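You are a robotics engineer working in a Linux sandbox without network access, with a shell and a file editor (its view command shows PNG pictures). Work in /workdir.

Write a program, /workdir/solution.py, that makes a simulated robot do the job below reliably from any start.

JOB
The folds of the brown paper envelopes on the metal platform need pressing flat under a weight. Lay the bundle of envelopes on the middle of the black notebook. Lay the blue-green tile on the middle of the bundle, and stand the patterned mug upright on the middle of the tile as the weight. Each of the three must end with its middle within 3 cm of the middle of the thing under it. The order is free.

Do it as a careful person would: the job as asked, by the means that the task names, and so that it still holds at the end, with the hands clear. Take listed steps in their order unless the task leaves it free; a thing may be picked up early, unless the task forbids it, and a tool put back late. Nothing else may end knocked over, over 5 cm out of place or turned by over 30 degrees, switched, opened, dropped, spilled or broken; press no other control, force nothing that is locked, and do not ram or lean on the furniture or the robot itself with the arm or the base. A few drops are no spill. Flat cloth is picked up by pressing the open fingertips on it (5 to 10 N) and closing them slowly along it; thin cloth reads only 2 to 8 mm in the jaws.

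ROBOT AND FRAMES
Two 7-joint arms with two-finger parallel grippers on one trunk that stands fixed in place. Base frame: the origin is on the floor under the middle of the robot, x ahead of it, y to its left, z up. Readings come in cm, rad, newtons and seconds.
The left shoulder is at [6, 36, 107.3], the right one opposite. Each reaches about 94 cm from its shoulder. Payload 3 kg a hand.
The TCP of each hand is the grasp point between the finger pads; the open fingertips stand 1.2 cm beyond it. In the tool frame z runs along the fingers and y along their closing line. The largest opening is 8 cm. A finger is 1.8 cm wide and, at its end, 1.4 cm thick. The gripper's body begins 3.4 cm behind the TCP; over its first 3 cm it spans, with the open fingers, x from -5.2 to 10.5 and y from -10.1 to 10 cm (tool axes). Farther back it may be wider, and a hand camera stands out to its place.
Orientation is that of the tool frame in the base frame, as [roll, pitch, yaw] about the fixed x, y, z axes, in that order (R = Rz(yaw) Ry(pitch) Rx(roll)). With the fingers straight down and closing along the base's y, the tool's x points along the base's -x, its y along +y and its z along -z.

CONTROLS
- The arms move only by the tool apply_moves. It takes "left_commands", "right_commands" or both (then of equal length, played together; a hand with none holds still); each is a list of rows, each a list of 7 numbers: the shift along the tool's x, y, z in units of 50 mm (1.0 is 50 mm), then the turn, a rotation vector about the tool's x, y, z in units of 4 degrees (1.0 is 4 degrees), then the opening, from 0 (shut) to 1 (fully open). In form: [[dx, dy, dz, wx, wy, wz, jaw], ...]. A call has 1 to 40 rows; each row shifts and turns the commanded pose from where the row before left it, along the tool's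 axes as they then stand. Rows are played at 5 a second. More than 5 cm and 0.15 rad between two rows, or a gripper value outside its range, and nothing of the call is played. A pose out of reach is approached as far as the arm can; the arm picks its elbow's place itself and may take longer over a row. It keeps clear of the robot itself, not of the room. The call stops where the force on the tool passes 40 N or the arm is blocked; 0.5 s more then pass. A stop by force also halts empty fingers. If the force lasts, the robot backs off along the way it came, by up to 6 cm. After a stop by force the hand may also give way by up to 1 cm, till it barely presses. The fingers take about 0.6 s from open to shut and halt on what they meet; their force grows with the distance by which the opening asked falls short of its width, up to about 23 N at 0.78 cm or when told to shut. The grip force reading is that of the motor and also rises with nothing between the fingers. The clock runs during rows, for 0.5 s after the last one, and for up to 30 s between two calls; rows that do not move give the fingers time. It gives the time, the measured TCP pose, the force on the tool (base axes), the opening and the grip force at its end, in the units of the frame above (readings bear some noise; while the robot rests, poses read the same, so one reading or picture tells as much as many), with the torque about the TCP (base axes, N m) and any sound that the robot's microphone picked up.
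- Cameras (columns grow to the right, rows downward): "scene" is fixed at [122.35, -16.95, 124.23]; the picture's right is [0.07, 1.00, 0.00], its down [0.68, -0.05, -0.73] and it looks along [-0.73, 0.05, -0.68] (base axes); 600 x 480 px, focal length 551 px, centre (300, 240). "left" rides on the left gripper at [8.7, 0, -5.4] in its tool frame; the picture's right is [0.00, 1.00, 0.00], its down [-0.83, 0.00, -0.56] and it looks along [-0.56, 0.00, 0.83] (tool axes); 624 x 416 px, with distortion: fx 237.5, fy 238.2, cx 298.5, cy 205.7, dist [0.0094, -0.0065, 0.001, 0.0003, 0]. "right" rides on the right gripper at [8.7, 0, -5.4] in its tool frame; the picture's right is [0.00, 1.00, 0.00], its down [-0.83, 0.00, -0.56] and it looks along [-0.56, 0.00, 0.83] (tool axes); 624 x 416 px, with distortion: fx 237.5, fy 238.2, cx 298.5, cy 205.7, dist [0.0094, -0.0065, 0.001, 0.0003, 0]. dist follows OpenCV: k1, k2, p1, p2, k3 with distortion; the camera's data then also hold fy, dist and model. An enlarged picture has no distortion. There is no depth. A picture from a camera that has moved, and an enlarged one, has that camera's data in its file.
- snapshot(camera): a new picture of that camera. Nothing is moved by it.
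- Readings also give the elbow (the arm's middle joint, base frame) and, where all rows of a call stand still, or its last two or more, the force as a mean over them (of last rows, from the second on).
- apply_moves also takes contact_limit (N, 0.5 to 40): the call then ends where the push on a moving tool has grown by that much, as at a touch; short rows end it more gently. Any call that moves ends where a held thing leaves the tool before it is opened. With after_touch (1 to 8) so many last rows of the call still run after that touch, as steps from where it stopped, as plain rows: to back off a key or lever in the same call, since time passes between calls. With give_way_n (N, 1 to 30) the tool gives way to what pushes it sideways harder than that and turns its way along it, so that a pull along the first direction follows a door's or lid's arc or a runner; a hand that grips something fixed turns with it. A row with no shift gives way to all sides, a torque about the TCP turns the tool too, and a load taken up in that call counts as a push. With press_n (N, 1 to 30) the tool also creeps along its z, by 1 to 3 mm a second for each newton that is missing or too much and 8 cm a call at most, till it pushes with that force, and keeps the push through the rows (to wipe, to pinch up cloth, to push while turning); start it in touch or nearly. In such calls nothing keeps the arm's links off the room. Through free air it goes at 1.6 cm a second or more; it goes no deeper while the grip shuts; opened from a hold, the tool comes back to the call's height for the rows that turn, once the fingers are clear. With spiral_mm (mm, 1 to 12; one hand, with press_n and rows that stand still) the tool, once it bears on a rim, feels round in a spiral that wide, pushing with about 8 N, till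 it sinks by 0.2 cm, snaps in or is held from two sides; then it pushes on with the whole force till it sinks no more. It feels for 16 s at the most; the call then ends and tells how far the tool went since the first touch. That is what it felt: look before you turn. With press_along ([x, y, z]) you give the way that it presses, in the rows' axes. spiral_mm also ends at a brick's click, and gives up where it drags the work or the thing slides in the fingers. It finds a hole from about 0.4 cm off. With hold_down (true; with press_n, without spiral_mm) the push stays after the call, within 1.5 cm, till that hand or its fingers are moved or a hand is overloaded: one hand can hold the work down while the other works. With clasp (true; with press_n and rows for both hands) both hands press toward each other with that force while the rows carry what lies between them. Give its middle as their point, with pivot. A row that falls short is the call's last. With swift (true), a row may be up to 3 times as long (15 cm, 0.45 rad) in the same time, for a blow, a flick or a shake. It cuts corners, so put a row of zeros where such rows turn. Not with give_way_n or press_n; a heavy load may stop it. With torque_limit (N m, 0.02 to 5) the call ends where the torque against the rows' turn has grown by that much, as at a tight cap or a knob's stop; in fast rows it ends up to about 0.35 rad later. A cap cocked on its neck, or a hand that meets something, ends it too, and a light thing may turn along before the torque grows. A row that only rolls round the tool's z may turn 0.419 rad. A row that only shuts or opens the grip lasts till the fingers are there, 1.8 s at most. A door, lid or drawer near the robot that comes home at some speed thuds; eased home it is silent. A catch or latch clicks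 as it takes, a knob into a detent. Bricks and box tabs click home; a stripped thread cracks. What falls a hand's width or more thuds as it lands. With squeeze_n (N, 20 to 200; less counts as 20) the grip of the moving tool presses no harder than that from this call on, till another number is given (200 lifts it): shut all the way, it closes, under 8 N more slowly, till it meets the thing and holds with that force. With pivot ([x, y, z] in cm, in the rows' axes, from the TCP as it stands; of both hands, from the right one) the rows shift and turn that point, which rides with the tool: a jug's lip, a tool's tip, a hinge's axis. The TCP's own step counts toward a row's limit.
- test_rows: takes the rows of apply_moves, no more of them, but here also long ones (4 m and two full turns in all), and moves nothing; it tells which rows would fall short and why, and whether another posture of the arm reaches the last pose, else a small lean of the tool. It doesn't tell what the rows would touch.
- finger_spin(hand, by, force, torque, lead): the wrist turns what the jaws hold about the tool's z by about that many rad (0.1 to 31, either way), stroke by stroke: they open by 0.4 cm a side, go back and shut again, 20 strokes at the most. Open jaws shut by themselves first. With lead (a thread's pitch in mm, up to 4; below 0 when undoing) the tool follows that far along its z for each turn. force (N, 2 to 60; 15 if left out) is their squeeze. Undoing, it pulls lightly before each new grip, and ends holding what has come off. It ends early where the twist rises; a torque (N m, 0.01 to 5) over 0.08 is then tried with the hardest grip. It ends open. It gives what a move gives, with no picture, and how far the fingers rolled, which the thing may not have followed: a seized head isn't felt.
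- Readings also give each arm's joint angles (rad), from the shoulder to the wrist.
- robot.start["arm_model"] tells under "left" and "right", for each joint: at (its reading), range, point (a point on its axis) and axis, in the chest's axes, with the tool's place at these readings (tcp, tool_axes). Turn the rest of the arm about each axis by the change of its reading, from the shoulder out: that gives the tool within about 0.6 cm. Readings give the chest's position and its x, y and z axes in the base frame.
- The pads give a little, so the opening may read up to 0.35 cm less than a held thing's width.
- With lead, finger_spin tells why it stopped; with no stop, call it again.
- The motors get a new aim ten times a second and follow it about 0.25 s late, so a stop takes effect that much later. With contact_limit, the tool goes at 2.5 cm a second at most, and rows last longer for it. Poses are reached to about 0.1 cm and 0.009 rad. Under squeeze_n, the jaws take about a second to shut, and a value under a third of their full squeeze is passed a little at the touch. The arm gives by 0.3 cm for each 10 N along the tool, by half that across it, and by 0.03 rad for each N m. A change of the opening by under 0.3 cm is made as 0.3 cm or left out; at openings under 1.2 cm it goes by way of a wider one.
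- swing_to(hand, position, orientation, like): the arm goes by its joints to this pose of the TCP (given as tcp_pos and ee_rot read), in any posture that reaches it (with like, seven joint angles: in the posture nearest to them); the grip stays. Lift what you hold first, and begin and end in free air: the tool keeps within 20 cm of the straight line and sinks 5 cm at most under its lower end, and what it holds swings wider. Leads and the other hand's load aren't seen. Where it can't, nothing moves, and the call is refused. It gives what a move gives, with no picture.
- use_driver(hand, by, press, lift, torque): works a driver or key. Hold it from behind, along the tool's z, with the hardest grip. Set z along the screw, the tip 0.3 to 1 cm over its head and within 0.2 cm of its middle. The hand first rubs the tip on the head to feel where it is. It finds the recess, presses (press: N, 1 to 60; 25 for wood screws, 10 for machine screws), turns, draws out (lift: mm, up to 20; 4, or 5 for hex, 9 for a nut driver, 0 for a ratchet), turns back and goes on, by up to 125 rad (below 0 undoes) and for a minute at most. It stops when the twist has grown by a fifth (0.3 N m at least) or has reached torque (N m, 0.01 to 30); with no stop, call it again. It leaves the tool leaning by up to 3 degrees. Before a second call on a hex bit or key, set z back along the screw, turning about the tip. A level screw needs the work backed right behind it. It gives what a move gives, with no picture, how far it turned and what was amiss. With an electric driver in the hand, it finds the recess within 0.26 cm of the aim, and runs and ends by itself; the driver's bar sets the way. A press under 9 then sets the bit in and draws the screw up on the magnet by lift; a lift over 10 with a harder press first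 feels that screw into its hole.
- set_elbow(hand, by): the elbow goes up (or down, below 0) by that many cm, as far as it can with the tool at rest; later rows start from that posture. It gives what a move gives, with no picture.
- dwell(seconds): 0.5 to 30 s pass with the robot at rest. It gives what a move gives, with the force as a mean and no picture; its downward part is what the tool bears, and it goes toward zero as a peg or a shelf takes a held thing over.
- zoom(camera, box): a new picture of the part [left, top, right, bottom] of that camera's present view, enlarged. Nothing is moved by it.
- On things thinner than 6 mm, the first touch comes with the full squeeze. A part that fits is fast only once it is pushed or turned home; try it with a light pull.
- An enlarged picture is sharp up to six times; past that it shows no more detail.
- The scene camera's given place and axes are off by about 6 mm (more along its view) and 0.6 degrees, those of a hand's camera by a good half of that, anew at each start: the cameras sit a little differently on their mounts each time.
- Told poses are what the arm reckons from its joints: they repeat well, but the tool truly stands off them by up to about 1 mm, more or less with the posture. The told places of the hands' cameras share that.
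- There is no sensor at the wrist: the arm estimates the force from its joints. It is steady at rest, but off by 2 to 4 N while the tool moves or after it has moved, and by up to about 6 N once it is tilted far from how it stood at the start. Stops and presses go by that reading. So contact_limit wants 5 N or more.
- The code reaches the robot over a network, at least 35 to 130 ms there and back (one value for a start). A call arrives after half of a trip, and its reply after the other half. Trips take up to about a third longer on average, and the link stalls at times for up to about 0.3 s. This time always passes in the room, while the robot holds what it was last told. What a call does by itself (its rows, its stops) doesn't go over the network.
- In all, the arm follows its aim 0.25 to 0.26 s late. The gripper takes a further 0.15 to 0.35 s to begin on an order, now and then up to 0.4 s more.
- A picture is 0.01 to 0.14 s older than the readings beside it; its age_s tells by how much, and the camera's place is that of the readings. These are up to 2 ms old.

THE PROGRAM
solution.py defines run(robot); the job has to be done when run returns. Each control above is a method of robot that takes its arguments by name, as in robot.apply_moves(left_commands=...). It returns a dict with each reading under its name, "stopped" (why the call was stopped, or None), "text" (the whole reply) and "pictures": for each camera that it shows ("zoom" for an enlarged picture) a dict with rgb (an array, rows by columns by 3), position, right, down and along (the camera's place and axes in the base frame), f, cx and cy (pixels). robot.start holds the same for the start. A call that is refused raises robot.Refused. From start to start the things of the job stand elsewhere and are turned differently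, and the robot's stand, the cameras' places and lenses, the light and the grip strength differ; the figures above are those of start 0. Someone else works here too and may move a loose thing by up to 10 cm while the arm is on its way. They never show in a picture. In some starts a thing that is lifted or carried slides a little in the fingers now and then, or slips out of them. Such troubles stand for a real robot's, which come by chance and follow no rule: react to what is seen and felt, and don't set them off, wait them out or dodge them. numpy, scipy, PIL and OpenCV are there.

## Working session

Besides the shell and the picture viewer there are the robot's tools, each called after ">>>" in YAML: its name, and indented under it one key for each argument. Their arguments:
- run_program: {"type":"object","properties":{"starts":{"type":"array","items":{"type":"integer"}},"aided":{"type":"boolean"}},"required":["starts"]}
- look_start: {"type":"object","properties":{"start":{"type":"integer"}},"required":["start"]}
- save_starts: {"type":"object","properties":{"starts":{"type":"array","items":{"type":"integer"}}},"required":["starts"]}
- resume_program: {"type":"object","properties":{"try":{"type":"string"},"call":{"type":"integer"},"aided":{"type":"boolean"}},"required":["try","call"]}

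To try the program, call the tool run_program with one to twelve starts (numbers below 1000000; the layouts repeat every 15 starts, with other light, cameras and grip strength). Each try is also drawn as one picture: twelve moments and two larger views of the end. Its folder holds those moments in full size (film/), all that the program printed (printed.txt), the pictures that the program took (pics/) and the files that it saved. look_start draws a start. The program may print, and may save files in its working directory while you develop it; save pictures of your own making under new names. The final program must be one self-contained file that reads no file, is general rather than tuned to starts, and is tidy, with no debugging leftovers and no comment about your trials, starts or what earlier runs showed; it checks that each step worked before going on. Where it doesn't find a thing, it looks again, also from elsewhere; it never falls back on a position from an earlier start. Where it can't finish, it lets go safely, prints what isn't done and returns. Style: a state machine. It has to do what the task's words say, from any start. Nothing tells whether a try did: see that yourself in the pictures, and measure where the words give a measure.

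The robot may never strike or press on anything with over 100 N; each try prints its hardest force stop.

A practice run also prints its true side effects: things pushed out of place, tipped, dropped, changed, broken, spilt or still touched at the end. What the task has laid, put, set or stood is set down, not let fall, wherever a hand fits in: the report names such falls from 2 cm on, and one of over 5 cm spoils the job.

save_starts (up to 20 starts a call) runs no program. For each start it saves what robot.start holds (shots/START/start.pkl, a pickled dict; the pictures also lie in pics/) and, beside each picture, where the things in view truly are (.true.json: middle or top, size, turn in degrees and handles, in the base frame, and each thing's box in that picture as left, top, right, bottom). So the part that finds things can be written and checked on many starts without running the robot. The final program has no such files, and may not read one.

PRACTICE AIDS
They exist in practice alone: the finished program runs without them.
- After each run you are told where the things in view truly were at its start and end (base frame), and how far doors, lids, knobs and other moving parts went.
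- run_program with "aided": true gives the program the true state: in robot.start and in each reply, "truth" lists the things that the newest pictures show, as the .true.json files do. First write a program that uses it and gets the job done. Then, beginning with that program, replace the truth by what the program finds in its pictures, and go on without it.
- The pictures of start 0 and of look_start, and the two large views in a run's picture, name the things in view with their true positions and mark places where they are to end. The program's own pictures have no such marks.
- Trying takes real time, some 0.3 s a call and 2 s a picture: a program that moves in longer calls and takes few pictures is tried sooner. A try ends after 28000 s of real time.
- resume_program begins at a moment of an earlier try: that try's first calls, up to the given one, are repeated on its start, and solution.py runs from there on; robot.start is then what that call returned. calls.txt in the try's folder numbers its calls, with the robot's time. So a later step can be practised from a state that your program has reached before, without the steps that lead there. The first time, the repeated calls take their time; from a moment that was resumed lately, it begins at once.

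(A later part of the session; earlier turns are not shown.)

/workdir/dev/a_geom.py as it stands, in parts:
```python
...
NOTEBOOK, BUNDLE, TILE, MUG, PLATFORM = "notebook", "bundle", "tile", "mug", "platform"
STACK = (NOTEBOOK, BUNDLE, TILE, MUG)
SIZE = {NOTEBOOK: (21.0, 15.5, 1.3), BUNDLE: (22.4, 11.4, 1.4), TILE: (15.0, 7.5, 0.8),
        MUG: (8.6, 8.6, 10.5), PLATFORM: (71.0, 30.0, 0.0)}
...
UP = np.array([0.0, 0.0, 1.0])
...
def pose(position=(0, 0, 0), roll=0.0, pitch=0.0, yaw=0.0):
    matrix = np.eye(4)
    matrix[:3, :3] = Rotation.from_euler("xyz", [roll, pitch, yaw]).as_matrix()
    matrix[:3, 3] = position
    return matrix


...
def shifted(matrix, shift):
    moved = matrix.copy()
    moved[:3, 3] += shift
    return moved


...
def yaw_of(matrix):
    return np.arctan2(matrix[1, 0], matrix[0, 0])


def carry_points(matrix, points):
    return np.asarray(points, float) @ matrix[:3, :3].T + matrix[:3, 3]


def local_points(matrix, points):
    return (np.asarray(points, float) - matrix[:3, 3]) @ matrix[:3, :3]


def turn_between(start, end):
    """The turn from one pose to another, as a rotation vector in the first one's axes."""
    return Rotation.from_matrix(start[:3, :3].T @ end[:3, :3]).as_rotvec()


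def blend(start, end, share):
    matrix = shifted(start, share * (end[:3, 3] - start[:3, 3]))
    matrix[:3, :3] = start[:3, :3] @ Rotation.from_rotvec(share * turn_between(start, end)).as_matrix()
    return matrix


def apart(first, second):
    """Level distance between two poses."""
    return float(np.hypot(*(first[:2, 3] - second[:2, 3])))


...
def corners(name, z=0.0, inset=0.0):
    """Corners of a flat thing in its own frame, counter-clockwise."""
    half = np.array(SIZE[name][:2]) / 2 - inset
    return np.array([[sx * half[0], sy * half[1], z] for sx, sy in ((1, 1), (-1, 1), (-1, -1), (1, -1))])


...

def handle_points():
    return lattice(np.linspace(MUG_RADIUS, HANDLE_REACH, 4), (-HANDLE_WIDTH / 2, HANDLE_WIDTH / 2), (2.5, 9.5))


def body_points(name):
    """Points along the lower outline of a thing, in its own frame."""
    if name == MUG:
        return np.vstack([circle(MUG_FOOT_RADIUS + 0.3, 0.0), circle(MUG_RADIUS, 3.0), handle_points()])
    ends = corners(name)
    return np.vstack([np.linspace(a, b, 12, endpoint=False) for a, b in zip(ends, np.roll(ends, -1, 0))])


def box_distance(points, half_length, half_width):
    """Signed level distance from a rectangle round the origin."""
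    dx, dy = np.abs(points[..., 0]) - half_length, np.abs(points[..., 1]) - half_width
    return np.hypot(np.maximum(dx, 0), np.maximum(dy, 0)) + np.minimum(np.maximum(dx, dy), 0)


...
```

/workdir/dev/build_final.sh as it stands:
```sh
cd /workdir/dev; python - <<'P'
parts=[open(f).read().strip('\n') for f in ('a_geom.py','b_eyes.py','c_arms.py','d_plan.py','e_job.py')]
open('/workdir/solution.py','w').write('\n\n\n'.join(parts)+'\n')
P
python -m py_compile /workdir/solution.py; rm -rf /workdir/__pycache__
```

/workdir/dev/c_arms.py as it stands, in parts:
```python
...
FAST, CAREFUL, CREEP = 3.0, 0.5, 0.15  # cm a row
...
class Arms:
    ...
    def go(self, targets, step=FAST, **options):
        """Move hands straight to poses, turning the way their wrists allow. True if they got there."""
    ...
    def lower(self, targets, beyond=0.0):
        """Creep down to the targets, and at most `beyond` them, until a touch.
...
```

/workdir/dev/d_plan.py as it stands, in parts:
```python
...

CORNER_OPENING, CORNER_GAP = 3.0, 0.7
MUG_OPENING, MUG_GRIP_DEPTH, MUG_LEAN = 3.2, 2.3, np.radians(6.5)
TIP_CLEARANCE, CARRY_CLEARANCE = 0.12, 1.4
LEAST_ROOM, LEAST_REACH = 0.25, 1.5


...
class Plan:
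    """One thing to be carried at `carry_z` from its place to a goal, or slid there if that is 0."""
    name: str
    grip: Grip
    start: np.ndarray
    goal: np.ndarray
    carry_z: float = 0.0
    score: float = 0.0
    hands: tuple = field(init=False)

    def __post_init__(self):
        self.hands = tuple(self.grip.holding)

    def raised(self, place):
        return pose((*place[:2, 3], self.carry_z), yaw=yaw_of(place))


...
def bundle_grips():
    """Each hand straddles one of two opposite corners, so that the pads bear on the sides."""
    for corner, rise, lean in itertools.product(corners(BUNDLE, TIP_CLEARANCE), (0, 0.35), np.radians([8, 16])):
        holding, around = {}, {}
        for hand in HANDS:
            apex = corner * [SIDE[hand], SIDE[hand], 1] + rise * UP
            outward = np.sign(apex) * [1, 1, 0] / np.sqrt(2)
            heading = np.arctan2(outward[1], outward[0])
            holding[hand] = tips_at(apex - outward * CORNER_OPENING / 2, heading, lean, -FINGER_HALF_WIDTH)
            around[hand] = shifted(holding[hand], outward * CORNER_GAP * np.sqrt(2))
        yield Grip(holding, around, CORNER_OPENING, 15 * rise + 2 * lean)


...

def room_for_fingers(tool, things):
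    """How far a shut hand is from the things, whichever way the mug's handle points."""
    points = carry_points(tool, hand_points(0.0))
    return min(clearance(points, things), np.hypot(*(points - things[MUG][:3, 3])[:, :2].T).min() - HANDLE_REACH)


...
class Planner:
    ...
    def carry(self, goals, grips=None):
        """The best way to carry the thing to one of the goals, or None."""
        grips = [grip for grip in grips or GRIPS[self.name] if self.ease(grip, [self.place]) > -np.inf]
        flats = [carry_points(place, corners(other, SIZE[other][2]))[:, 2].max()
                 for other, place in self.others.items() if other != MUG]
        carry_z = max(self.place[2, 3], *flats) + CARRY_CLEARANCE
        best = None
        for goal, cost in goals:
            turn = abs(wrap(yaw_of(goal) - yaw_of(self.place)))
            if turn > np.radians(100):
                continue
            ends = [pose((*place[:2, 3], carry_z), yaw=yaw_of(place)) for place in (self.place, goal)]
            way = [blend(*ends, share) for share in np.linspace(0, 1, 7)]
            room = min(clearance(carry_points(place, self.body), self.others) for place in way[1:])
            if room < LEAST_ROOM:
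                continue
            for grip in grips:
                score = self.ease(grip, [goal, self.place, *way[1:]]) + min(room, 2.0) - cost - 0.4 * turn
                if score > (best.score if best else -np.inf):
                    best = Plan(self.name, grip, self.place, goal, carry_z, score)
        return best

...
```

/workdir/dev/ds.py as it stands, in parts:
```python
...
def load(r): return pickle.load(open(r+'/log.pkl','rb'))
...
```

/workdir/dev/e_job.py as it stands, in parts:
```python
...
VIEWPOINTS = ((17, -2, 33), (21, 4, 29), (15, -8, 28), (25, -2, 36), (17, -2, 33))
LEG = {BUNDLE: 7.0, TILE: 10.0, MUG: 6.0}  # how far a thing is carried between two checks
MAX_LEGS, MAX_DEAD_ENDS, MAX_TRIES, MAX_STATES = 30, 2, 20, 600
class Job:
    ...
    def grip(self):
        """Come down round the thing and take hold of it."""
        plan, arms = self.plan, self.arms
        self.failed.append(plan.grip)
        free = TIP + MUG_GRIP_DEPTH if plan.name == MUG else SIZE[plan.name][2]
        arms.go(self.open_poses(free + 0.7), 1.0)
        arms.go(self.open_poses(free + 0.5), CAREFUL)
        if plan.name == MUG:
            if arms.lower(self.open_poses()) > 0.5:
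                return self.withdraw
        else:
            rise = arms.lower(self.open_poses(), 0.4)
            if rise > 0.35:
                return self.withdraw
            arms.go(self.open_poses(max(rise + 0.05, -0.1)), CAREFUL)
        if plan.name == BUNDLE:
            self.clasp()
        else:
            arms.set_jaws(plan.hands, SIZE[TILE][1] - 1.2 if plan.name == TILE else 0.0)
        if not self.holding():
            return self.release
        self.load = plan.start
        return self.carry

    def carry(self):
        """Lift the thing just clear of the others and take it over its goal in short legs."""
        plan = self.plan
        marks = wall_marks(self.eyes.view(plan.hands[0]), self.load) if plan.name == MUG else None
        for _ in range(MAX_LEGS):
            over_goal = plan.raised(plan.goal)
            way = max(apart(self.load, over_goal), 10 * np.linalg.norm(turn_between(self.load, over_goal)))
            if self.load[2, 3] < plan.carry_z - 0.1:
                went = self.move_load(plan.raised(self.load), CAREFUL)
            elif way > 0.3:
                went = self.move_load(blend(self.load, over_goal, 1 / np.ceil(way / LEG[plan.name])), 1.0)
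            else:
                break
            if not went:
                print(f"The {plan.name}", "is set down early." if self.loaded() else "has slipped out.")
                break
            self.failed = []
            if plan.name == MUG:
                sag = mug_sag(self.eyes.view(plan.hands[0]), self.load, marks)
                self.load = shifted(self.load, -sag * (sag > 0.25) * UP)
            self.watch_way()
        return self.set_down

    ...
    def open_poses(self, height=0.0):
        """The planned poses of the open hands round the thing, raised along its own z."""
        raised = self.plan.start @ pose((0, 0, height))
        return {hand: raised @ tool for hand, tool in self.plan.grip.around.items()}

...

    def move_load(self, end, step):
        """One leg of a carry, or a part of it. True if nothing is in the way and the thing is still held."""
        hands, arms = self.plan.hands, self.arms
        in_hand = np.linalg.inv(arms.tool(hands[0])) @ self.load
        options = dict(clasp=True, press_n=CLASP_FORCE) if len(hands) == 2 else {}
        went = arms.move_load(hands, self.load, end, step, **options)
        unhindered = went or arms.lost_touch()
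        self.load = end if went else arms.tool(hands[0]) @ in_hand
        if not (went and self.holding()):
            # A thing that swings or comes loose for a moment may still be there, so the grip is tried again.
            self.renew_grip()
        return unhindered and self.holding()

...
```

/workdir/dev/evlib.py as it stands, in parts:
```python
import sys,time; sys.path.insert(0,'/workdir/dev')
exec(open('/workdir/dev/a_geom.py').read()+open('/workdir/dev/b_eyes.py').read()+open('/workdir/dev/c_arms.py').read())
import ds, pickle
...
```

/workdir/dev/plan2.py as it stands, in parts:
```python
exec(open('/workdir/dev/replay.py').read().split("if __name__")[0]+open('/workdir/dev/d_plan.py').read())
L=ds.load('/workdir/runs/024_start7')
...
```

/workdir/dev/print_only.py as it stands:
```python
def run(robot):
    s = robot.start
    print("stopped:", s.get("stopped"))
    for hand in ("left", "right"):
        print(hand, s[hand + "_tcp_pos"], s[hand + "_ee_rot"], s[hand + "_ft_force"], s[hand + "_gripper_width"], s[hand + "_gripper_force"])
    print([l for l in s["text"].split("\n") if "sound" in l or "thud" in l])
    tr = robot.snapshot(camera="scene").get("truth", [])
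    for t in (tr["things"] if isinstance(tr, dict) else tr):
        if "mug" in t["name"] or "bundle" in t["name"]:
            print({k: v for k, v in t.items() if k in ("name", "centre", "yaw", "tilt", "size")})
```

View /workdir/tmp/m2011.png

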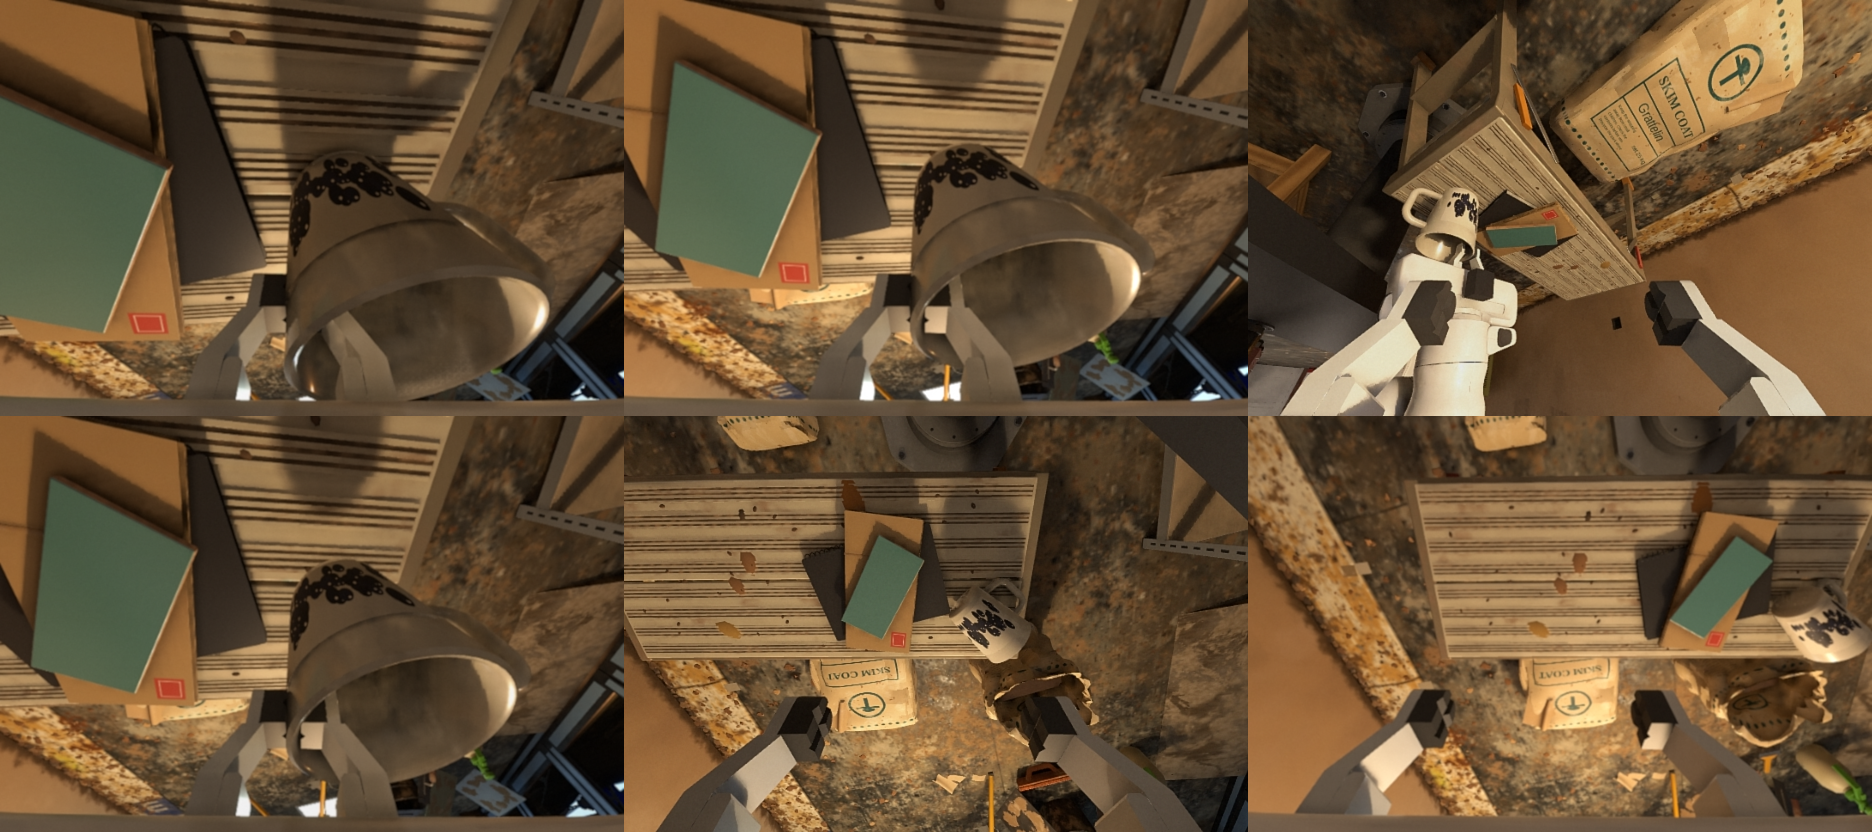

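```bash
cd /workdir && cp dev/print_only.py solution.py; grep -h -A7 "approach\] .*-> grip" runs/04[6]_*/trace.txt runs/028_*/trace.txt | grep " | r " | cut -c1-170 | head -60
```

```text
      l [64.86, -3.07, 60.42] F[-0.2, 0.7, -0.3] w2.95 | r [57.31, -28.07, 60.37] F[-1.4, -1.8, 1.4] w2.95 sq 1.4 span 26.12  
      l [64.79, -3.0, 60.08] F[0.0, 0.6, -0.4] w2.95 | r [57.27, -27.97, 60.19] F[-0.6, -2.3, 0.1] w2.95 sq 1.5 span 26.08  
      l [64.91, -2.95, 58.15] F[1.2, -0.7, -0.1] w2.95 | r [57.26, -28.11, 58.16] F[-0.1, -1.7, 2.2] w2.95 sq 0.7 span 26.30 stopped in row 16 (right hand): TOUCH 
      l [64.76, -2.99, 58.17] F[0.3, -0.3, -0.2] w2.95 | r [57.26, -28.11, 58.16] F[-0.2, -1.7, 2.2] w2.95 sq 0.7 span 26.22  
      l [64.76, -3.83, 58.16] F[0.7, 1.1, 1.5] w2.95 | r [57.24, -27.25, 58.2] F[0.0, -1.8, 1.9] w2.95 sq 1.5 span 24.60  
      l [64.93, -3.99, 58.16] F[4.9, 8.0, 0.4] w3.00 | r [57.28, -27.06, 58.19] F[-4.9, -10.0, 3.3] w3.00 sq 10.1 span 24.31  
      l [63.87, 1.14, 60.31] F[1.1, -0.2, 0.9] w2.97 | r [55.67, -23.68, 60.27] F[0.5, 2.0, -0.6] w3.04 sq -0.9 span 26.14  
      l [63.8, 1.13, 60.17] F[0.1, -0.2, 0.5] w2.97 | r [55.71, -23.73, 60.08] F[-0.7, 1.9, 0.9] w3.04 sq -0.9 span 26.14  
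      l [63.86, 1.15, 58.19] F[-1.1, 0.8, 1.7] w2.97 | r [55.77, -23.71, 58.13] F[-0.9, 0.4, -1.0] w3.04 sq 0.2 span 26.14 stopped in row 16 (left hand): TOUCH 
      l [63.86, 1.18, 58.22] F[-0.7, 0.4, 0.4] w2.97 | r [55.66, -23.71, 58.14] F[-0.4, 2.8, -0.3] w3.04 sq -1.2 span 26.21  
      l [63.73, 0.72, 58.17] F[-1.1, 0.0, 0.8] w2.97 | r [55.7, -23.21, 58.15] F[0.2, 1.5, 0.8] w3.04 sq -0.9 span 25.24 stopped in row 4 (left hand): TOUCH 
      l [63.74, 0.2, 58.19] F[4.6, 10.1, -0.1] w3.04 | r [55.77, -22.72, 58.13] F[-7.6, -11.6, 3.2] w3.07 sq 12.2 span 24.27  
      l [61.61, 3.18, 60.37] F[0.0, -1.1, 0.8] w2.96 | r [53.9, -21.95, 60.29] F[-0.7, 0.0, -0.4] w3.03 sq -0.4 span 26.29  
      l [61.67, 3.13, 60.2] F[0.3, 0.6, 0.4] w2.96 | r [53.9, -21.78, 60.2] F[-1.1, 0.1, -1.5] w3.03 sq 0.4 span 26.09  
      l [61.66, 3.16, 58.17] F[0.2, 1.0, 0.7] w2.96 | r [53.87, -21.77, 58.2] F[-0.1, -0.6, 0.0] w3.03 sq 0.8 span 26.12 stopped in row 16 (right hand): TOUCH 
      l [61.69, 3.18, 58.18] F[-0.2, 0.4, 1.4] w2.96 | r [53.95, -21.86, 58.19] F[0.0, -0.9, -0.1] w3.03 sq 0.6 span 26.21  
      l [61.6, 2.37, 58.22] F[-0.2, 1.4, 0.0] w2.96 | r [53.95, -21.07, 58.19] F[-0.6, -0.7, -0.6] w3.03 sq 1.1 span 24.66  
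      l [61.68, 2.21, 58.23] F[3.0, 8.9, 0.2] w3.02 | r [53.9, -20.74, 58.18] F[-5.0, -8.8, 0.4] w3.07 sq 9.7 span 24.23  
      l [62.7, 1.46, 60.34] F[-0.5, -0.1, 0.6] w3.04 | r [54.4, -23.31, 60.3] F[0.7, 1.3, -1.9] w2.94 sq -0.9 span 26.12  
      l [62.71, 1.47, 60.11] F[-0.5, -0.9, 0.9] w3.04 | r [54.46, -23.38, 60.17] F[1.5, 1.0, -1.8] w2.94 sq -1.2 span 26.18  
      l [62.69, 1.53, 58.23] F[0.2, -0.9, 1.3] w3.04 | r [54.45, -23.35, 58.16] F[0.7, 0.2, 0.2] w2.94 sq -0.6 span 26.21 stopped in row 15 (right hand): TOUCH 
      l [62.68, 1.53, 58.23] F[0.2, -0.9, 1.3] w3.04 | r [54.45, -23.35, 58.16] F[0.6, 0.8, 0.3] w2.94 sq -0.9 span 26.21  
      l [62.71, 0.67, 58.23] F[-0.3, 0.2, 1.0] w3.04 | r [54.49, -22.54, 58.18] F[0.7, 1.3, 0.5] w2.94 sq -0.7 span 24.62  
      l [62.84, 0.69, 58.18] F[6.0, 13.8, 3.1] w2.46 | r [54.58, -22.31, 58.14] F[-4.7, -9.0, 1.7] w3.04 sq 12.5 span 24.44  
      l [69.0, 2.22, 60.42] F[-1.2, -1.0, -0.9] w2.96 | r [60.87, -22.9, 60.39] F[0.5, -0.6, 0.6] w3.02 sq -0.5 span 26.40  
      l [68.99, 2.21, 60.18] F[0.4, 1.0, -0.1] w2.96 | r [60.93, -22.97, 60.24] F[-0.1, -0.2, 0.7] w3.02 sq 0.6 span 26.44  
      l [68.95, 2.2, 58.26] F[-1.5, -0.9, 0.3] w2.96 | r [60.94, -22.96, 58.26] F[-0.4, -0.8, 1.2] w3.02 sq -0.2 span 26.40 stopped in row 16 (right hand): TOUCH 
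      l [68.94, 2.27, 58.28] F[-1.1, -0.6, -0.8] w2.96 | r [60.77, -22.95, 58.27] F[-0.1, -1.7, 0.8] w3.02 sq 0.4 span 26.51  
      l [68.95, 1.48, 58.3] F[0.8, 0.3, 1.5] w2.96 | r [60.87, -22.14, 58.29] F[-0.5, -2.5, 0.4] w3.02 sq 1.5 span 24.96  
      l [69.06, 1.24, 58.43] F[4.9, 8.4, -1.6] w3.04 | r [61.01, -21.9, 58.26] F[-3.7, -8.7, 1.3] w3.07 sq 9.5 span 24.50  
      l [60.97, 0.98, 60.33] F[-0.9, -2.3, 1.2] w3.04 | r [53.11, -24.0, 60.27] F[0.7, 0.2, 0.9] w3.01 sq -1.4 span 26.19  
      l [61.04, 0.95, 60.08] F[-1.7, -0.6, 1.1] w3.04 | r [53.12, -24.0, 60.03] F[0.1, 1.1, 0.3] w3.01 sq -1.1 span 26.18  
      l [61.04, 1.04, 58.21] F[-0.3, -1.2, 0.6] w3.04 | r [53.11, -23.93, 58.25] F[1.3, -0.4, -0.2] w3.01 sq -0.6 span 26.20 stopped in row 15 (left hand): TOUCH 
      l [61.07, 0.95, 58.18] F[-0.8, -2.0, 3.1] w3.04 | r [53.19, -23.99, 58.24] F[1.0, -0.2, 0.8] w3.01 sq -1.1 span 26.16  
      l [60.98, 0.13, 58.24] F[-0.2, 0.8, -1.3] w3.04 | r [53.12, -23.16, 58.24] F[1.5, 0.2, 0.2] w3.01 sq 0.0 span 24.58  
      l [61.12, 0.12, 58.25] F[4.6, 11.9, 0.9] w2.48 | r [53.16, -22.97, 58.18] F[-3.9, -10.9, 1.5] w3.08 sq 12.2 span 24.42  
      l [65.05, -2.98, 60.38] F[-1.0, 0.9, 1.1] w2.95 | r [57.5, -28.08, 60.33] F[-3.4, 1.0, -0.1] w3.00 sq 0.3 span 26.21  
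      l [65.12, -3.01, 60.12] F[-1.2, 0.5, 0.6] w2.95 | r [57.42, -28.04, 60.11] F[-1.8, -0.2, 0.9] w3.00 sq 0.4 span 26.19  
      l [65.12, -2.99, 58.13] F[-0.7, 0.4, 0.8] w2.95 | r [57.44, -28.02, 58.21] F[-2.5, 0.7, 0.5] w3.00 sq 0.1 span 26.18 stopped in row 16 (right hand): TOUCH 
      l [65.07, -3.04, 58.15] F[0.1, 0.5, -0.1] w2.95 | r [57.43, -28.02, 58.21] F[-2.6, 0.6, 0.5] w3.00 sq 0.3 span 26.12  
      l [65.02, -3.81, 58.13] F[0.7, 1.7, 0.1] w2.95 | r [57.39, -27.32, 58.2] F[-3.0, -1.2, 0.6] w3.00 sq 2.0 span 24.72 stopped in row 4 (right hand): TOUCH 
      l [65.1, -4.04, 58.15] F[3.4, 7.6, 0.4] w3.00 | r [57.46, -27.03, 58.21] F[-7.2, -7.6, 2.2] w3.00 sq 8.9 span 24.23  
      l [60.42, 12.45, 61.63] F[-2.5, -0.1, -0.5] w3.05 | r [42.22, -6.29, 61.74] F[-2.0, 0.0, -0.8] w2.98 sq -0.2 span 26.12  
      l [60.49, 12.46, 61.53] F[-3.0, -0.3, -1.4] w3.05 | r [42.15, -6.4, 61.45] F[-2.3, -0.6, 0.5] w2.98 sq -0.1 span 26.31  
      l [60.52, 12.43, 59.02] F[-2.8, -0.2, -1.4] w3.05 | r [42.2, -6.46, 59.2] F[-3.0, -0.9, 1.0] w2.98 sq 0.3 span 26.32  
      l [60.39, 12.4, 59.5] F[-1.9, 0.5, -2.9] w3.05 | r [42.19, -6.33, 59.39] F[-2.9, -0.6, -1.6] w2.98 sq 0.7 span 26.12  
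      l [60.03, 11.64, 59.5] F[-0.9, 1.6, -1.4] w3.05 | r [42.6, -5.65, 59.39] F[-3.9, -1.4, -1.3] w2.98 sq 2.1 span 24.55  
      l [59.98, 11.51, 59.59] F[5.3, 5.7, -2.0] w3.10 | r [42.64, -5.44, 59.3] F[-9.7, -6.3, 1.7] w3.02 sq 9.5 span 24.25  
      l [66.45, 7.03, 60.29] F[-3.5, -0.9, 0.5] w2.95 | r [58.73, -18.01, 60.33] F[-0.3, -1.1, 1.8] w2.99 sq -0.4 span 26.20  
      l [66.4, 7.0, 60.2] F[-3.5, -1.9, 1.0] w2.95 | r [58.72, -18.01, 60.12] F[0.3, -0.5, 2.4] w2.99 sq -1.2 span 26.16  
      l [66.39, 6.95, 58.14] F[-1.9, -0.2, 0.1] w2.95 | r [58.75, -17.97, 58.24] F[0.5, -2.6, 2.5] w2.99 sq 0.8 span 26.07 stopped in row 16 (right hand): TOUCH 
      l [66.48, 7.04, 58.16] F[-1.8, -0.7, -0.9] w2.95 | r [58.74, -17.99, 58.23] F[0.5, -0.6, 5.6] w2.99 sq -0.4 span 26.20  
      l [66.5, 6.73, 58.18] F[-2.5, -1.7, 1.6] w2.95 | r [58.73, -18.0, 58.22] F[0.9, -1.9, 2.3] w2.99 sq -0.4 span 25.92 stopped in row 3 (right hand): TOUCH 
      l [66.36, 5.99, 58.18] F[2.9, 7.2, 2.6] w3.02 | r [59.0, -17.21, 58.2] F[-1.8, -11.1, 5.8] w3.04 sq 9.4 span 24.34  
      l [64.12, 4.13, 60.44] F[0.0, 0.7, 0.1] w2.98 | r [56.74, -20.85, 60.31] F[0.2, 0.8, 1.9] w2.98 sq -0.1 span 26.05  
      l [64.22, 4.21, 60.14] F[-1.4, 1.8, -2.5] w2.98 | r [56.64, -20.9, 60.2] F[-0.2, 0.3, 2.9] w2.98 sq 0.6 span 26.23  
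      l [64.27, 4.21, 58.23] F[0.0, 0.0, -1.5] w2.98 | r [56.7, -20.86, 58.19] F[1.6, 0.5, 1.9] w2.97 sq -0.5 span 26.19 stopped in row 16 (left hand): TOUCH 
      l [64.15, 4.27, 58.25] F[-0.3, -0.6, -2.1] w2.98 | r [56.59, -20.87, 58.22] F[0.5, 0.6, -0.4] w2.98 sq -0.7 span 26.25  
      l [64.16, 3.43, 58.25] F[-0.7, 1.1, 0.0] w2.98 | r [56.63, -20.08, 58.26] F[0.1, 0.8, 2.1] w2.98 sq 0.0 span 24.69  
      l [64.17, 3.19, 58.26] F[4.2, 8.9, 0.2] w3.08 | r [56.66, -19.82, 58.22] F[-6.2, -9.7, 3.8] w3.04 sq 10.5 span 24.20  
```

>>> resume_program:
  try: "047_start2001"
  call: 48

```text
start 2001: the program ran to its end; ended at 71 s after 1 calls; force stops 0; side effects: hop up is still touched; picture: runs/053_start2001/film.png
truly, at the start (base frame, cm): bundle of envelopes middle [63.0, -9.4, 57.5], turned 45.0 degrees; notebook middle [49.8, 2.7, 57.5], turned 42.0 degrees; glazed tile middle [75.7, -24.2, 57.2], turned 45.0 degrees; patterned mug middle [34.8, 17.9, 62.1], turned 127.0 degrees
truly, at the end (base frame, cm): bundle of envelopes middle [63.0, -9.4, 57.5], turned 45.0 degrees; notebook middle [49.8, 2.7, 57.5], turned 42.0 degrees; glazed tile middle [75.7, -24.2, 57.2], turned 45.0 degrees; patterned mug middle [34.8, 17.9, 62.1], turned 127.0 degrees; hop-up platform middle [58.7, -1.4, 28.4], turned -60.0 degrees
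stopped: None
left [66.95, 3.28, 58.19] [3.141, 0.14, 1.574] [-2.6, 0.3, 8.6] 3.07 1.1
right [59.3, -21.7, 58.16] [3.14, 0.136, -1.569] [1.0, 0.1, 4.8] 3.02 0.5
[]
```

>>> resume_program:
  try: "047_start2001"
  call: 49

```text
start 2001: the program ran to its end; ended at 72 s after 1 calls; force stops 0; side effects: hop up is still touched; picture: runs/054_start2001/film.png
truly, at the start (base frame, cm): bundle of envelopes middle [63.0, -9.4, 57.5], turned 45.0 degrees; notebook middle [49.8, 2.7, 57.5], turned 42.0 degrees; glazed tile middle [75.7, -24.2, 57.2], turned 45.0 degrees; patterned mug middle [34.8, 17.9, 62.1], turned 127.0 degrees
truly, at the end (base frame, cm): bundle of envelopes middle [63.0, -9.4, 57.5], turned 45.0 degrees; notebook middle [49.8, 2.7, 57.5], turned 42.0 degrees; glazed tile middle [75.7, -24.2, 57.2], turned 45.0 degrees; patterned mug middle [34.8, 17.9, 62.1], turned 127.0 degrees; hop-up platform middle [58.7, -1.4, 28.4], turned -60.0 degrees
stopped: None
left [67.03, 3.28, 58.19] [3.141, 0.14, 1.574] [-0.9, 0.7, 5.3] 3.02 0.2
right [59.28, -21.71, 58.17] [3.142, 0.145, -1.569] [1.7, -0.5, 4.2] 3.01 0.0
[]
```

>>> resume_program:
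  try: "047_start2001"
  call: 50

```text
start 2001: the program ran to its end; ended at 73 s after 1 calls; force stops 0; side effects: hop up is still touched; picture: runs/055_start2001/film.png
truly, at the start (base frame, cm): bundle of envelopes middle [63.0, -9.4, 57.5], turned 45.0 degrees; notebook middle [49.8, 2.7, 57.5], turned 42.0 degrees; glazed tile middle [75.7, -24.2, 57.2], turned 45.0 degrees; patterned mug middle [34.8, 17.9, 62.1], turned 127.0 degrees
truly, at the end (base frame, cm): bundle of envelopes middle [63.0, -9.4, 57.5], turned 45.0 degrees; notebook middle [49.8, 2.7, 57.5], turned 42.0 degrees; glazed tile middle [75.7, -24.2, 57.2], turned 45.0 degrees; patterned mug middle [34.8, 17.9, 62.1], turned 127.0 degrees; hop-up platform middle [58.7, -1.4, 28.4], turned -60.0 degrees
stopped: stopped in row 3 (left hand): the force on the tool changed by as much as was asked; the commanded pose now lies on the row's line, as far along as the tool got
left [67.06, 3.22, 58.19] [3.141, 0.14, 1.574] [0.7, -0.6, 6.0] 3.02 0.2
right [59.29, -21.66, 58.17] [3.142, 0.145, -1.569] [0.2, 0.5, 3.6] 3.01 0.1
[]
```

```bash
cd /workdir && cp dev/final_v2.py solution.py && md5sum solution.py
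```

```text
e96634f4497c4d7783fedde28e1b6292  solution.py
```

```bash
cd /workdir && mkdir -p dev/bak2 && cp dev/a_geom.py dev/b_eyes.py dev/c_arms.py dev/d_plan.py dev/e_job.py dev/bak2/ && python3 - <<'EOF'
def edit(p,*pairs):
    s=open(p).read()
    for old,new in pairs:
        assert s.count(old)==1,(p,old)
        s=s.replace(old,new)
    open(p,'w').write(s)

edit('/workdir/dev/a_geom.py',
('''def handle_points():
''','''def top_of(name, place):
    """The height of a flat thing's highest corner."""
    return carry_points(place, corners(name, SIZE[name][2]))[:, 2].max()


def handle_points():
'''))

edit('/workdir/dev/d_plan.py',
('MUG_OPENING, MUG_GRIP_DEPTH, MUG_LEAN = 3.2, 2.3, np.radians(6.5)','MUG_OPENING, MUG_GRIP_DEPTH, MUG_LEAN = 3.2, 2.9, np.radians(6.5)'),
('CORNER_OPENING, CORNER_GAP = 3.0, 0.7','CORNER_OPENING, CORNER_GAP, CORNER_HEIGHT = 3.0, 0.7, 0.25'),
('itertools.product(corners(BUNDLE, TIP_CLEARANCE), (0, 0.35), np.radians([8, 16]))','itertools.product(corners(BUNDLE, CORNER_HEIGHT), (0, 0.25), np.radians([8, 16]))'),
('''        flats = [carry_points(place, corners(other, SIZE[other][2]))[:, 2].max()
                 for other, place in self.others.items() if other != MUG]
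''','''        flats = [top_of(other, place) for other, place in self.others.items() if other != MUG]
'''),
('''def room_for_fingers(tool, things):
''','''def low_pass(place, things, platform_z):
    """The pose in which the mug passes over a place: just clear of what is there, so that it cannot fall far."""
    level = pose((*place[:2, 3], platform_z), yaw=yaw_of(place))
    points, rise = carry_points(level, body_points(MUG)), 0.0
    for name in STACK[:-1]:
        distance = box_distance(local_points(things[name], points), *np.array(SIZE[name][:2]) / 2)
        rise = max(rise, np.max(top_of(name, things[name]) - points[:, 2] - np.maximum(distance - RAMP_MARGIN, 0)))
    return shifted(level, (rise + CARRY_CLEARANCE) * UP)


def room_for_fingers(tool, things):
'''),
('''TIP_CLEARANCE, CARRY_CLEARANCE = 0.12, 1.4
''','''TIP_CLEARANCE, CARRY_CLEARANCE = 0.12, 1.4
RAMP_MARGIN = 1.0  # how far before a flat thing's edge the mug has risen to its full clearance
'''),
('"""One thing to be carried at `carry_z` from its place to a goal, or slid there if that is 0."""','"""One thing to be carried to a goal, no higher than `carry_z`, or slid there if that is 0."""'),
)

edit('/workdir/dev/e_job.py',
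('LEG = {BUNDLE: 7.0, TILE: 10.0, MUG: 6.0}','LEG = {BUNDLE: 7.0, TILE: 10.0, MUG: 3.5}'),
('''        if plan.name == MUG:
            if arms.lower(self.open_poses()) > 0.5:
                return self.withdraw
        else:
            rise = arms.lower(self.open_poses(), 0.4)
            if rise > 0.35:
                return self.withdraw
            arms.go(self.open_poses(max(rise + 0.05, -0.1)), CAREFUL)
''','''        # The tile is so thin that the fingertips feel for the surface beside it.
        rise = arms.lower(self.open_poses(), 0.4 if plan.name == TILE else 0.0)
        if rise > (0.5 if plan.name == MUG else 0.35):
            return self.withdraw
        if plan.name == TILE:
            arms.go(self.open_poses(max(rise + 0.05, -0.1)), CAREFUL)
        elif arms.readings["stopped"]:
            arms.go(self.open_poses(rise + 0.2), CAREFUL)
'''),
('''            over_goal = plan.raised(plan.goal)
            way = max(apart(self.load, over_goal), 10 * np.linalg.norm(turn_between(self.load, over_goal)))
            if self.load[2, 3] < plan.carry_z - 0.1:
                went = self.move_load(plan.raised(self.load), CAREFUL)
            elif way > 0.3:
                went = self.move_load(blend(self.load, over_goal, 1 / np.ceil(way / LEG[plan.name])), 1.0)
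''','''            over_here, over_goal = self.over(self.load), self.over(plan.goal)
            way = max(apart(self.load, over_goal), 10 * np.linalg.norm(turn_between(self.load, over_goal)))
            if self.load[2, 3] < over_here[2, 3] - 0.1:
                went = self.move_load(over_here, CAREFUL)
            elif way > 0.3:
                went = self.move_load(self.over(blend(self.load, over_goal, 1 / np.ceil(way / LEG[plan.name]))), 1.0)
'''),
('''    def move_load(self, end, step):
''','''    def over(self, place):
        """The pose in which the load is carried over a place."""
        if self.plan.name == MUG:
            return low_pass(place, self.eyes.things, self.eyes.platform[2, 3])
        return self.plan.raised(place)

    def move_load(self, end, step):
'''),
)
EOF
bash dev/build_final.sh && diff dev/final_v2.py solution.py | head -150; awk 'length>120' solution.py; bash dev/build_debug.sh
```

```text
108a109,113
> def top_of(name, place):
>     """The height of a flat thing's highest corner."""
>     return carry_points(place, corners(name, SIZE[name][2]))[:, 2].max()
> 
> 
821,822c826,827
< CORNER_OPENING, CORNER_GAP = 3.0, 0.7
< MUG_OPENING, MUG_GRIP_DEPTH, MUG_LEAN = 3.2, 2.3, np.radians(6.5)
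---
> CORNER_OPENING, CORNER_GAP, CORNER_HEIGHT = 3.0, 0.7, 0.25
> MUG_OPENING, MUG_GRIP_DEPTH, MUG_LEAN = 3.2, 2.9, np.radians(6.5)
823a829
> RAMP_MARGIN = 1.0  # how far before a flat thing's edge the mug has risen to its full clearance
841c847
<     """One thing to be carried at `carry_z` from its place to a goal, or slid there if that is 0."""
---
>     """One thing to be carried to a goal, no higher than `carry_z`, or slid there if that is 0."""
867c873
<     for corner, rise, lean in itertools.product(corners(BUNDLE, TIP_CLEARANCE), (0, 0.35), np.radians([8, 16])):
---
>     for corner, rise, lean in itertools.product(corners(BUNDLE, CORNER_HEIGHT), (0, 0.25), np.radians([8, 16])):
908a915,924
> def low_pass(place, things, platform_z):
>     """The pose in which the mug passes over a place: just clear of what is there, so that it cannot fall far."""
>     level = pose((*place[:2, 3], platform_z), yaw=yaw_of(place))
>     points, rise = carry_points(level, body_points(MUG)), 0.0
>     for name in STACK[:-1]:
>         distance = box_distance(local_points(things[name], points), *np.array(SIZE[name][:2]) / 2)
>         rise = max(rise, np.max(top_of(name, things[name]) - points[:, 2] - np.maximum(distance - RAMP_MARGIN, 0)))
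>     return shifted(level, (rise + CARRY_CLEARANCE) * UP)
> 
> 
982,983c998
<         flats = [carry_points(place, corners(other, SIZE[other][2]))[:, 2].max()
<                  for other, place in self.others.items() if other != MUG]
---
>         flats = [top_of(other, place) for other, place in self.others.items() if other != MUG]
1053c1068
< LEG = {BUNDLE: 7.0, TILE: 10.0, MUG: 6.0}  # how far a thing is carried between two checks
---
> LEG = {BUNDLE: 7.0, TILE: 10.0, MUG: 3.5}  # how far a thing is carried between two checks
1194,1200c1209,1213
<         if plan.name == MUG:
<             if arms.lower(self.open_poses()) > 0.5:
<                 return self.withdraw
<         else:
<             rise = arms.lower(self.open_poses(), 0.4)
<             if rise > 0.35:
<                 return self.withdraw
---
>         # The tile is so thin that the fingertips feel for the surface beside it.
>         rise = arms.lower(self.open_poses(), 0.4 if plan.name == TILE else 0.0)
>         if rise > (0.5 if plan.name == MUG else 0.35):
>             return self.withdraw
>         if plan.name == TILE:
1201a1215,1216
>         elif arms.readings["stopped"]:
>             arms.go(self.open_poses(rise + 0.2), CAREFUL)
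1216c1231
<             over_goal = plan.raised(plan.goal)
---
>             over_here, over_goal = self.over(self.load), self.over(plan.goal)
1218,1219c1233,1234
<             if self.load[2, 3] < plan.carry_z - 0.1:
<                 went = self.move_load(plan.raised(self.load), CAREFUL)
---
>             if self.load[2, 3] < over_here[2, 3] - 0.1:
>                 went = self.move_load(over_here, CAREFUL)
1221c1236
<                 went = self.move_load(blend(self.load, over_goal, 1 / np.ceil(way / LEG[plan.name])), 1.0)
---
>                 went = self.move_load(self.over(blend(self.load, over_goal, 1 / np.ceil(way / LEG[plan.name]))), 1.0)
1423a1439,1444
> 
>     def over(self, place):
>         """The pose in which the load is carried over a place."""
>         if self.plan.name == MUG:
>             return low_pass(place, self.eyes.things, self.eyes.platform[2, 3])
>         return self.plan.raised(place)
```

>>> run_program:
  starts: [2011,2001,385216,977654,1008,1014]
  aided: true

```text
start 2011: the program ran to its end; ended at 275 s after 213 calls; force stops 0; side effects: none; picture: runs/056_start2011/film.png
truly, at the start (base frame, cm): bundle of envelopes middle [56.9, -7.7, 57.5], turned 45.0 degrees; notebook middle [46.6, 8.4, 57.5], turned 45.0 degrees; glazed tile middle [74.0, -24.7, 57.2], turned 45.0 degrees; patterned mug middle [35.9, 23.9, 62.1], turned 127.0 degrees
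truly, at the end (base frame, cm): bundle of envelopes middle [46.8, 9.1, 58.8], turned 24.0 degrees; notebook middle [46.6, 8.5, 57.5], turned 45.0 degrees; glazed tile middle [46.9, 9.5, 59.9], turned 2.0 degrees; patterned mug middle [46.2, 10.1, 65.6], turned 144.0 degrees
The bundle has slipped out.
Done; offsets in cm: bundle 0.5, tile 0.4, mug 1.4

start 2001: the program ran to its end; ended at 193 s after 157 calls; force stops 0; side effects: none; picture: runs/056_start2001/film.png
truly, at the start (base frame, cm): bundle of envelopes middle [63.0, -9.4, 57.5], turned 45.0 degrees; notebook middle [49.8, 2.7, 57.5], turned 42.0 degrees; glazed tile middle [75.7, -24.2, 57.2], turned 45.0 degrees; patterned mug middle [34.8, 17.9, 62.1], turned 127.0 degrees
truly, at the end (base frame, cm): bundle of envelopes middle [49.7, 2.6, 58.8], turned 42.0 degrees; notebook middle [49.8, 2.7, 57.5], turned 42.0 degrees; glazed tile middle [49.9, 2.6, 59.9], turned 41.0 degrees; patterned mug middle [49.3, 3.3, 65.6], turned 120.0 degrees
Done; offsets in cm: bundle 0.1, tile 0.2, mug 1.0

start 385216: the program ran to its end; ended at 250 s after 210 calls; force stops 0; side effects: none; picture: runs/056_start385216/film.png
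truly, at the start (base frame, cm): bundle of envelopes middle [56.9, -7.6, 57.5], turned 45.0 degrees; notebook middle [46.6, 8.5, 57.5], turned 45.0 degrees; glazed tile middle [74.0, -24.7, 57.2], turned 45.0 degrees; patterned mug middle [35.9, 24.0, 62.1], turned 127.0 degrees
truly, at the end (base frame, cm): bundle of envelopes middle [46.4, 8.2, 58.8], turned 24.0 degrees; notebook middle [46.6, 8.5, 57.5], turned 45.0 degrees; glazed tile middle [46.4, 7.9, 59.9], turned 32.0 degrees; patterned mug middle [45.8, 8.4, 65.6], turned 124.0 degrees
The tile has slipped out.
Done; offsets in cm: bundle 0.3, tile 0.3, mug 1.1

start 977654: the program ran to its end; ended at 189 s after 157 calls; force stops 0; side effects: none; picture: runs/056_start977654/film.png
truly, at the start (base frame, cm): bundle of envelopes middle [62.2, -5.4, 57.5], turned 45.0 degrees; notebook middle [44.2, 4.9, 57.5], turned 144.0 degrees; glazed tile middle [67.1, -23.9, 57.2], turned 45.0 degrees; patterned mug middle [30.4, 15.8, 62.1], turned 127.0 degrees
truly, at the end (base frame, cm): bundle of envelopes middle [44.0, 5.4, 58.8], turned 41.0 degrees; notebook middle [44.2, 4.9, 57.5], turned 144.0 degrees; glazed tile middle [44.1, 5.5, 59.9], turned 13.0 degrees; patterned mug middle [43.3, 6.1, 65.6], turned 141.0 degrees
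Done; offsets in cm: bundle 0.5, tile 0.1, mug 1.2

start 1008: the program ran to its end; ended at 342 s after 259 calls; force stops 0; side effects: none; picture: runs/056_start1008/film.png
truly, at the start (base frame, cm): bundle of envelopes middle [62.6, -5.4, 57.5], turned 45.0 degrees; notebook middle [49.4, 9.9, 57.5], turned 57.0 degrees; glazed tile middle [75.2, -21.9, 57.2], turned 45.0 degrees; patterned mug middle [31.1, 23.7, 62.1], turned 127.0 degrees
truly, at the end (base frame, cm): bundle of envelopes middle [49.2, 10.2, 58.8], turned 47.0 degrees; notebook middle [49.3, 10.0, 57.5], turned 57.0 degrees; glazed tile middle [49.1, 10.4, 59.9], turned 47.0 degrees; patterned mug middle [48.0, 11.2, 65.6], turned 138.0 degrees
The bundle has slipped out.
The tile has slipped out.
Done; offsets in cm: bundle 0.6, tile 0.1, mug 1.4

start 1014: the program ran to its end; ended at 192 s after 157 calls; force stops 0; side effects: none; picture: runs/056_start1014/film.png
truly, at the start (base frame, cm): bundle of envelopes middle [60.5, -8.2, 57.5], turned 45.0 degrees; notebook middle [44.9, 4.4, 57.5], turned 165.0 degrees; glazed tile middle [70.4, -23.1, 57.2], turned 45.0 degrees; patterned mug middle [29.2, 18.2, 62.1], turned 127.0 degrees
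truly, at the end (base frame, cm): bundle of envelopes middle [44.4, 4.5, 58.8], turned 45.0 degrees; notebook middle [44.9, 4.4, 57.5], turned 165.0 degrees; glazed tile middle [44.4, 4.2, 59.9], turned 45.0 degrees; patterned mug middle [43.8, 5.0, 65.6], turned 133.0 degrees
Done; offsets in cm: bundle 0.0, tile 0.3, mug 1.0
```

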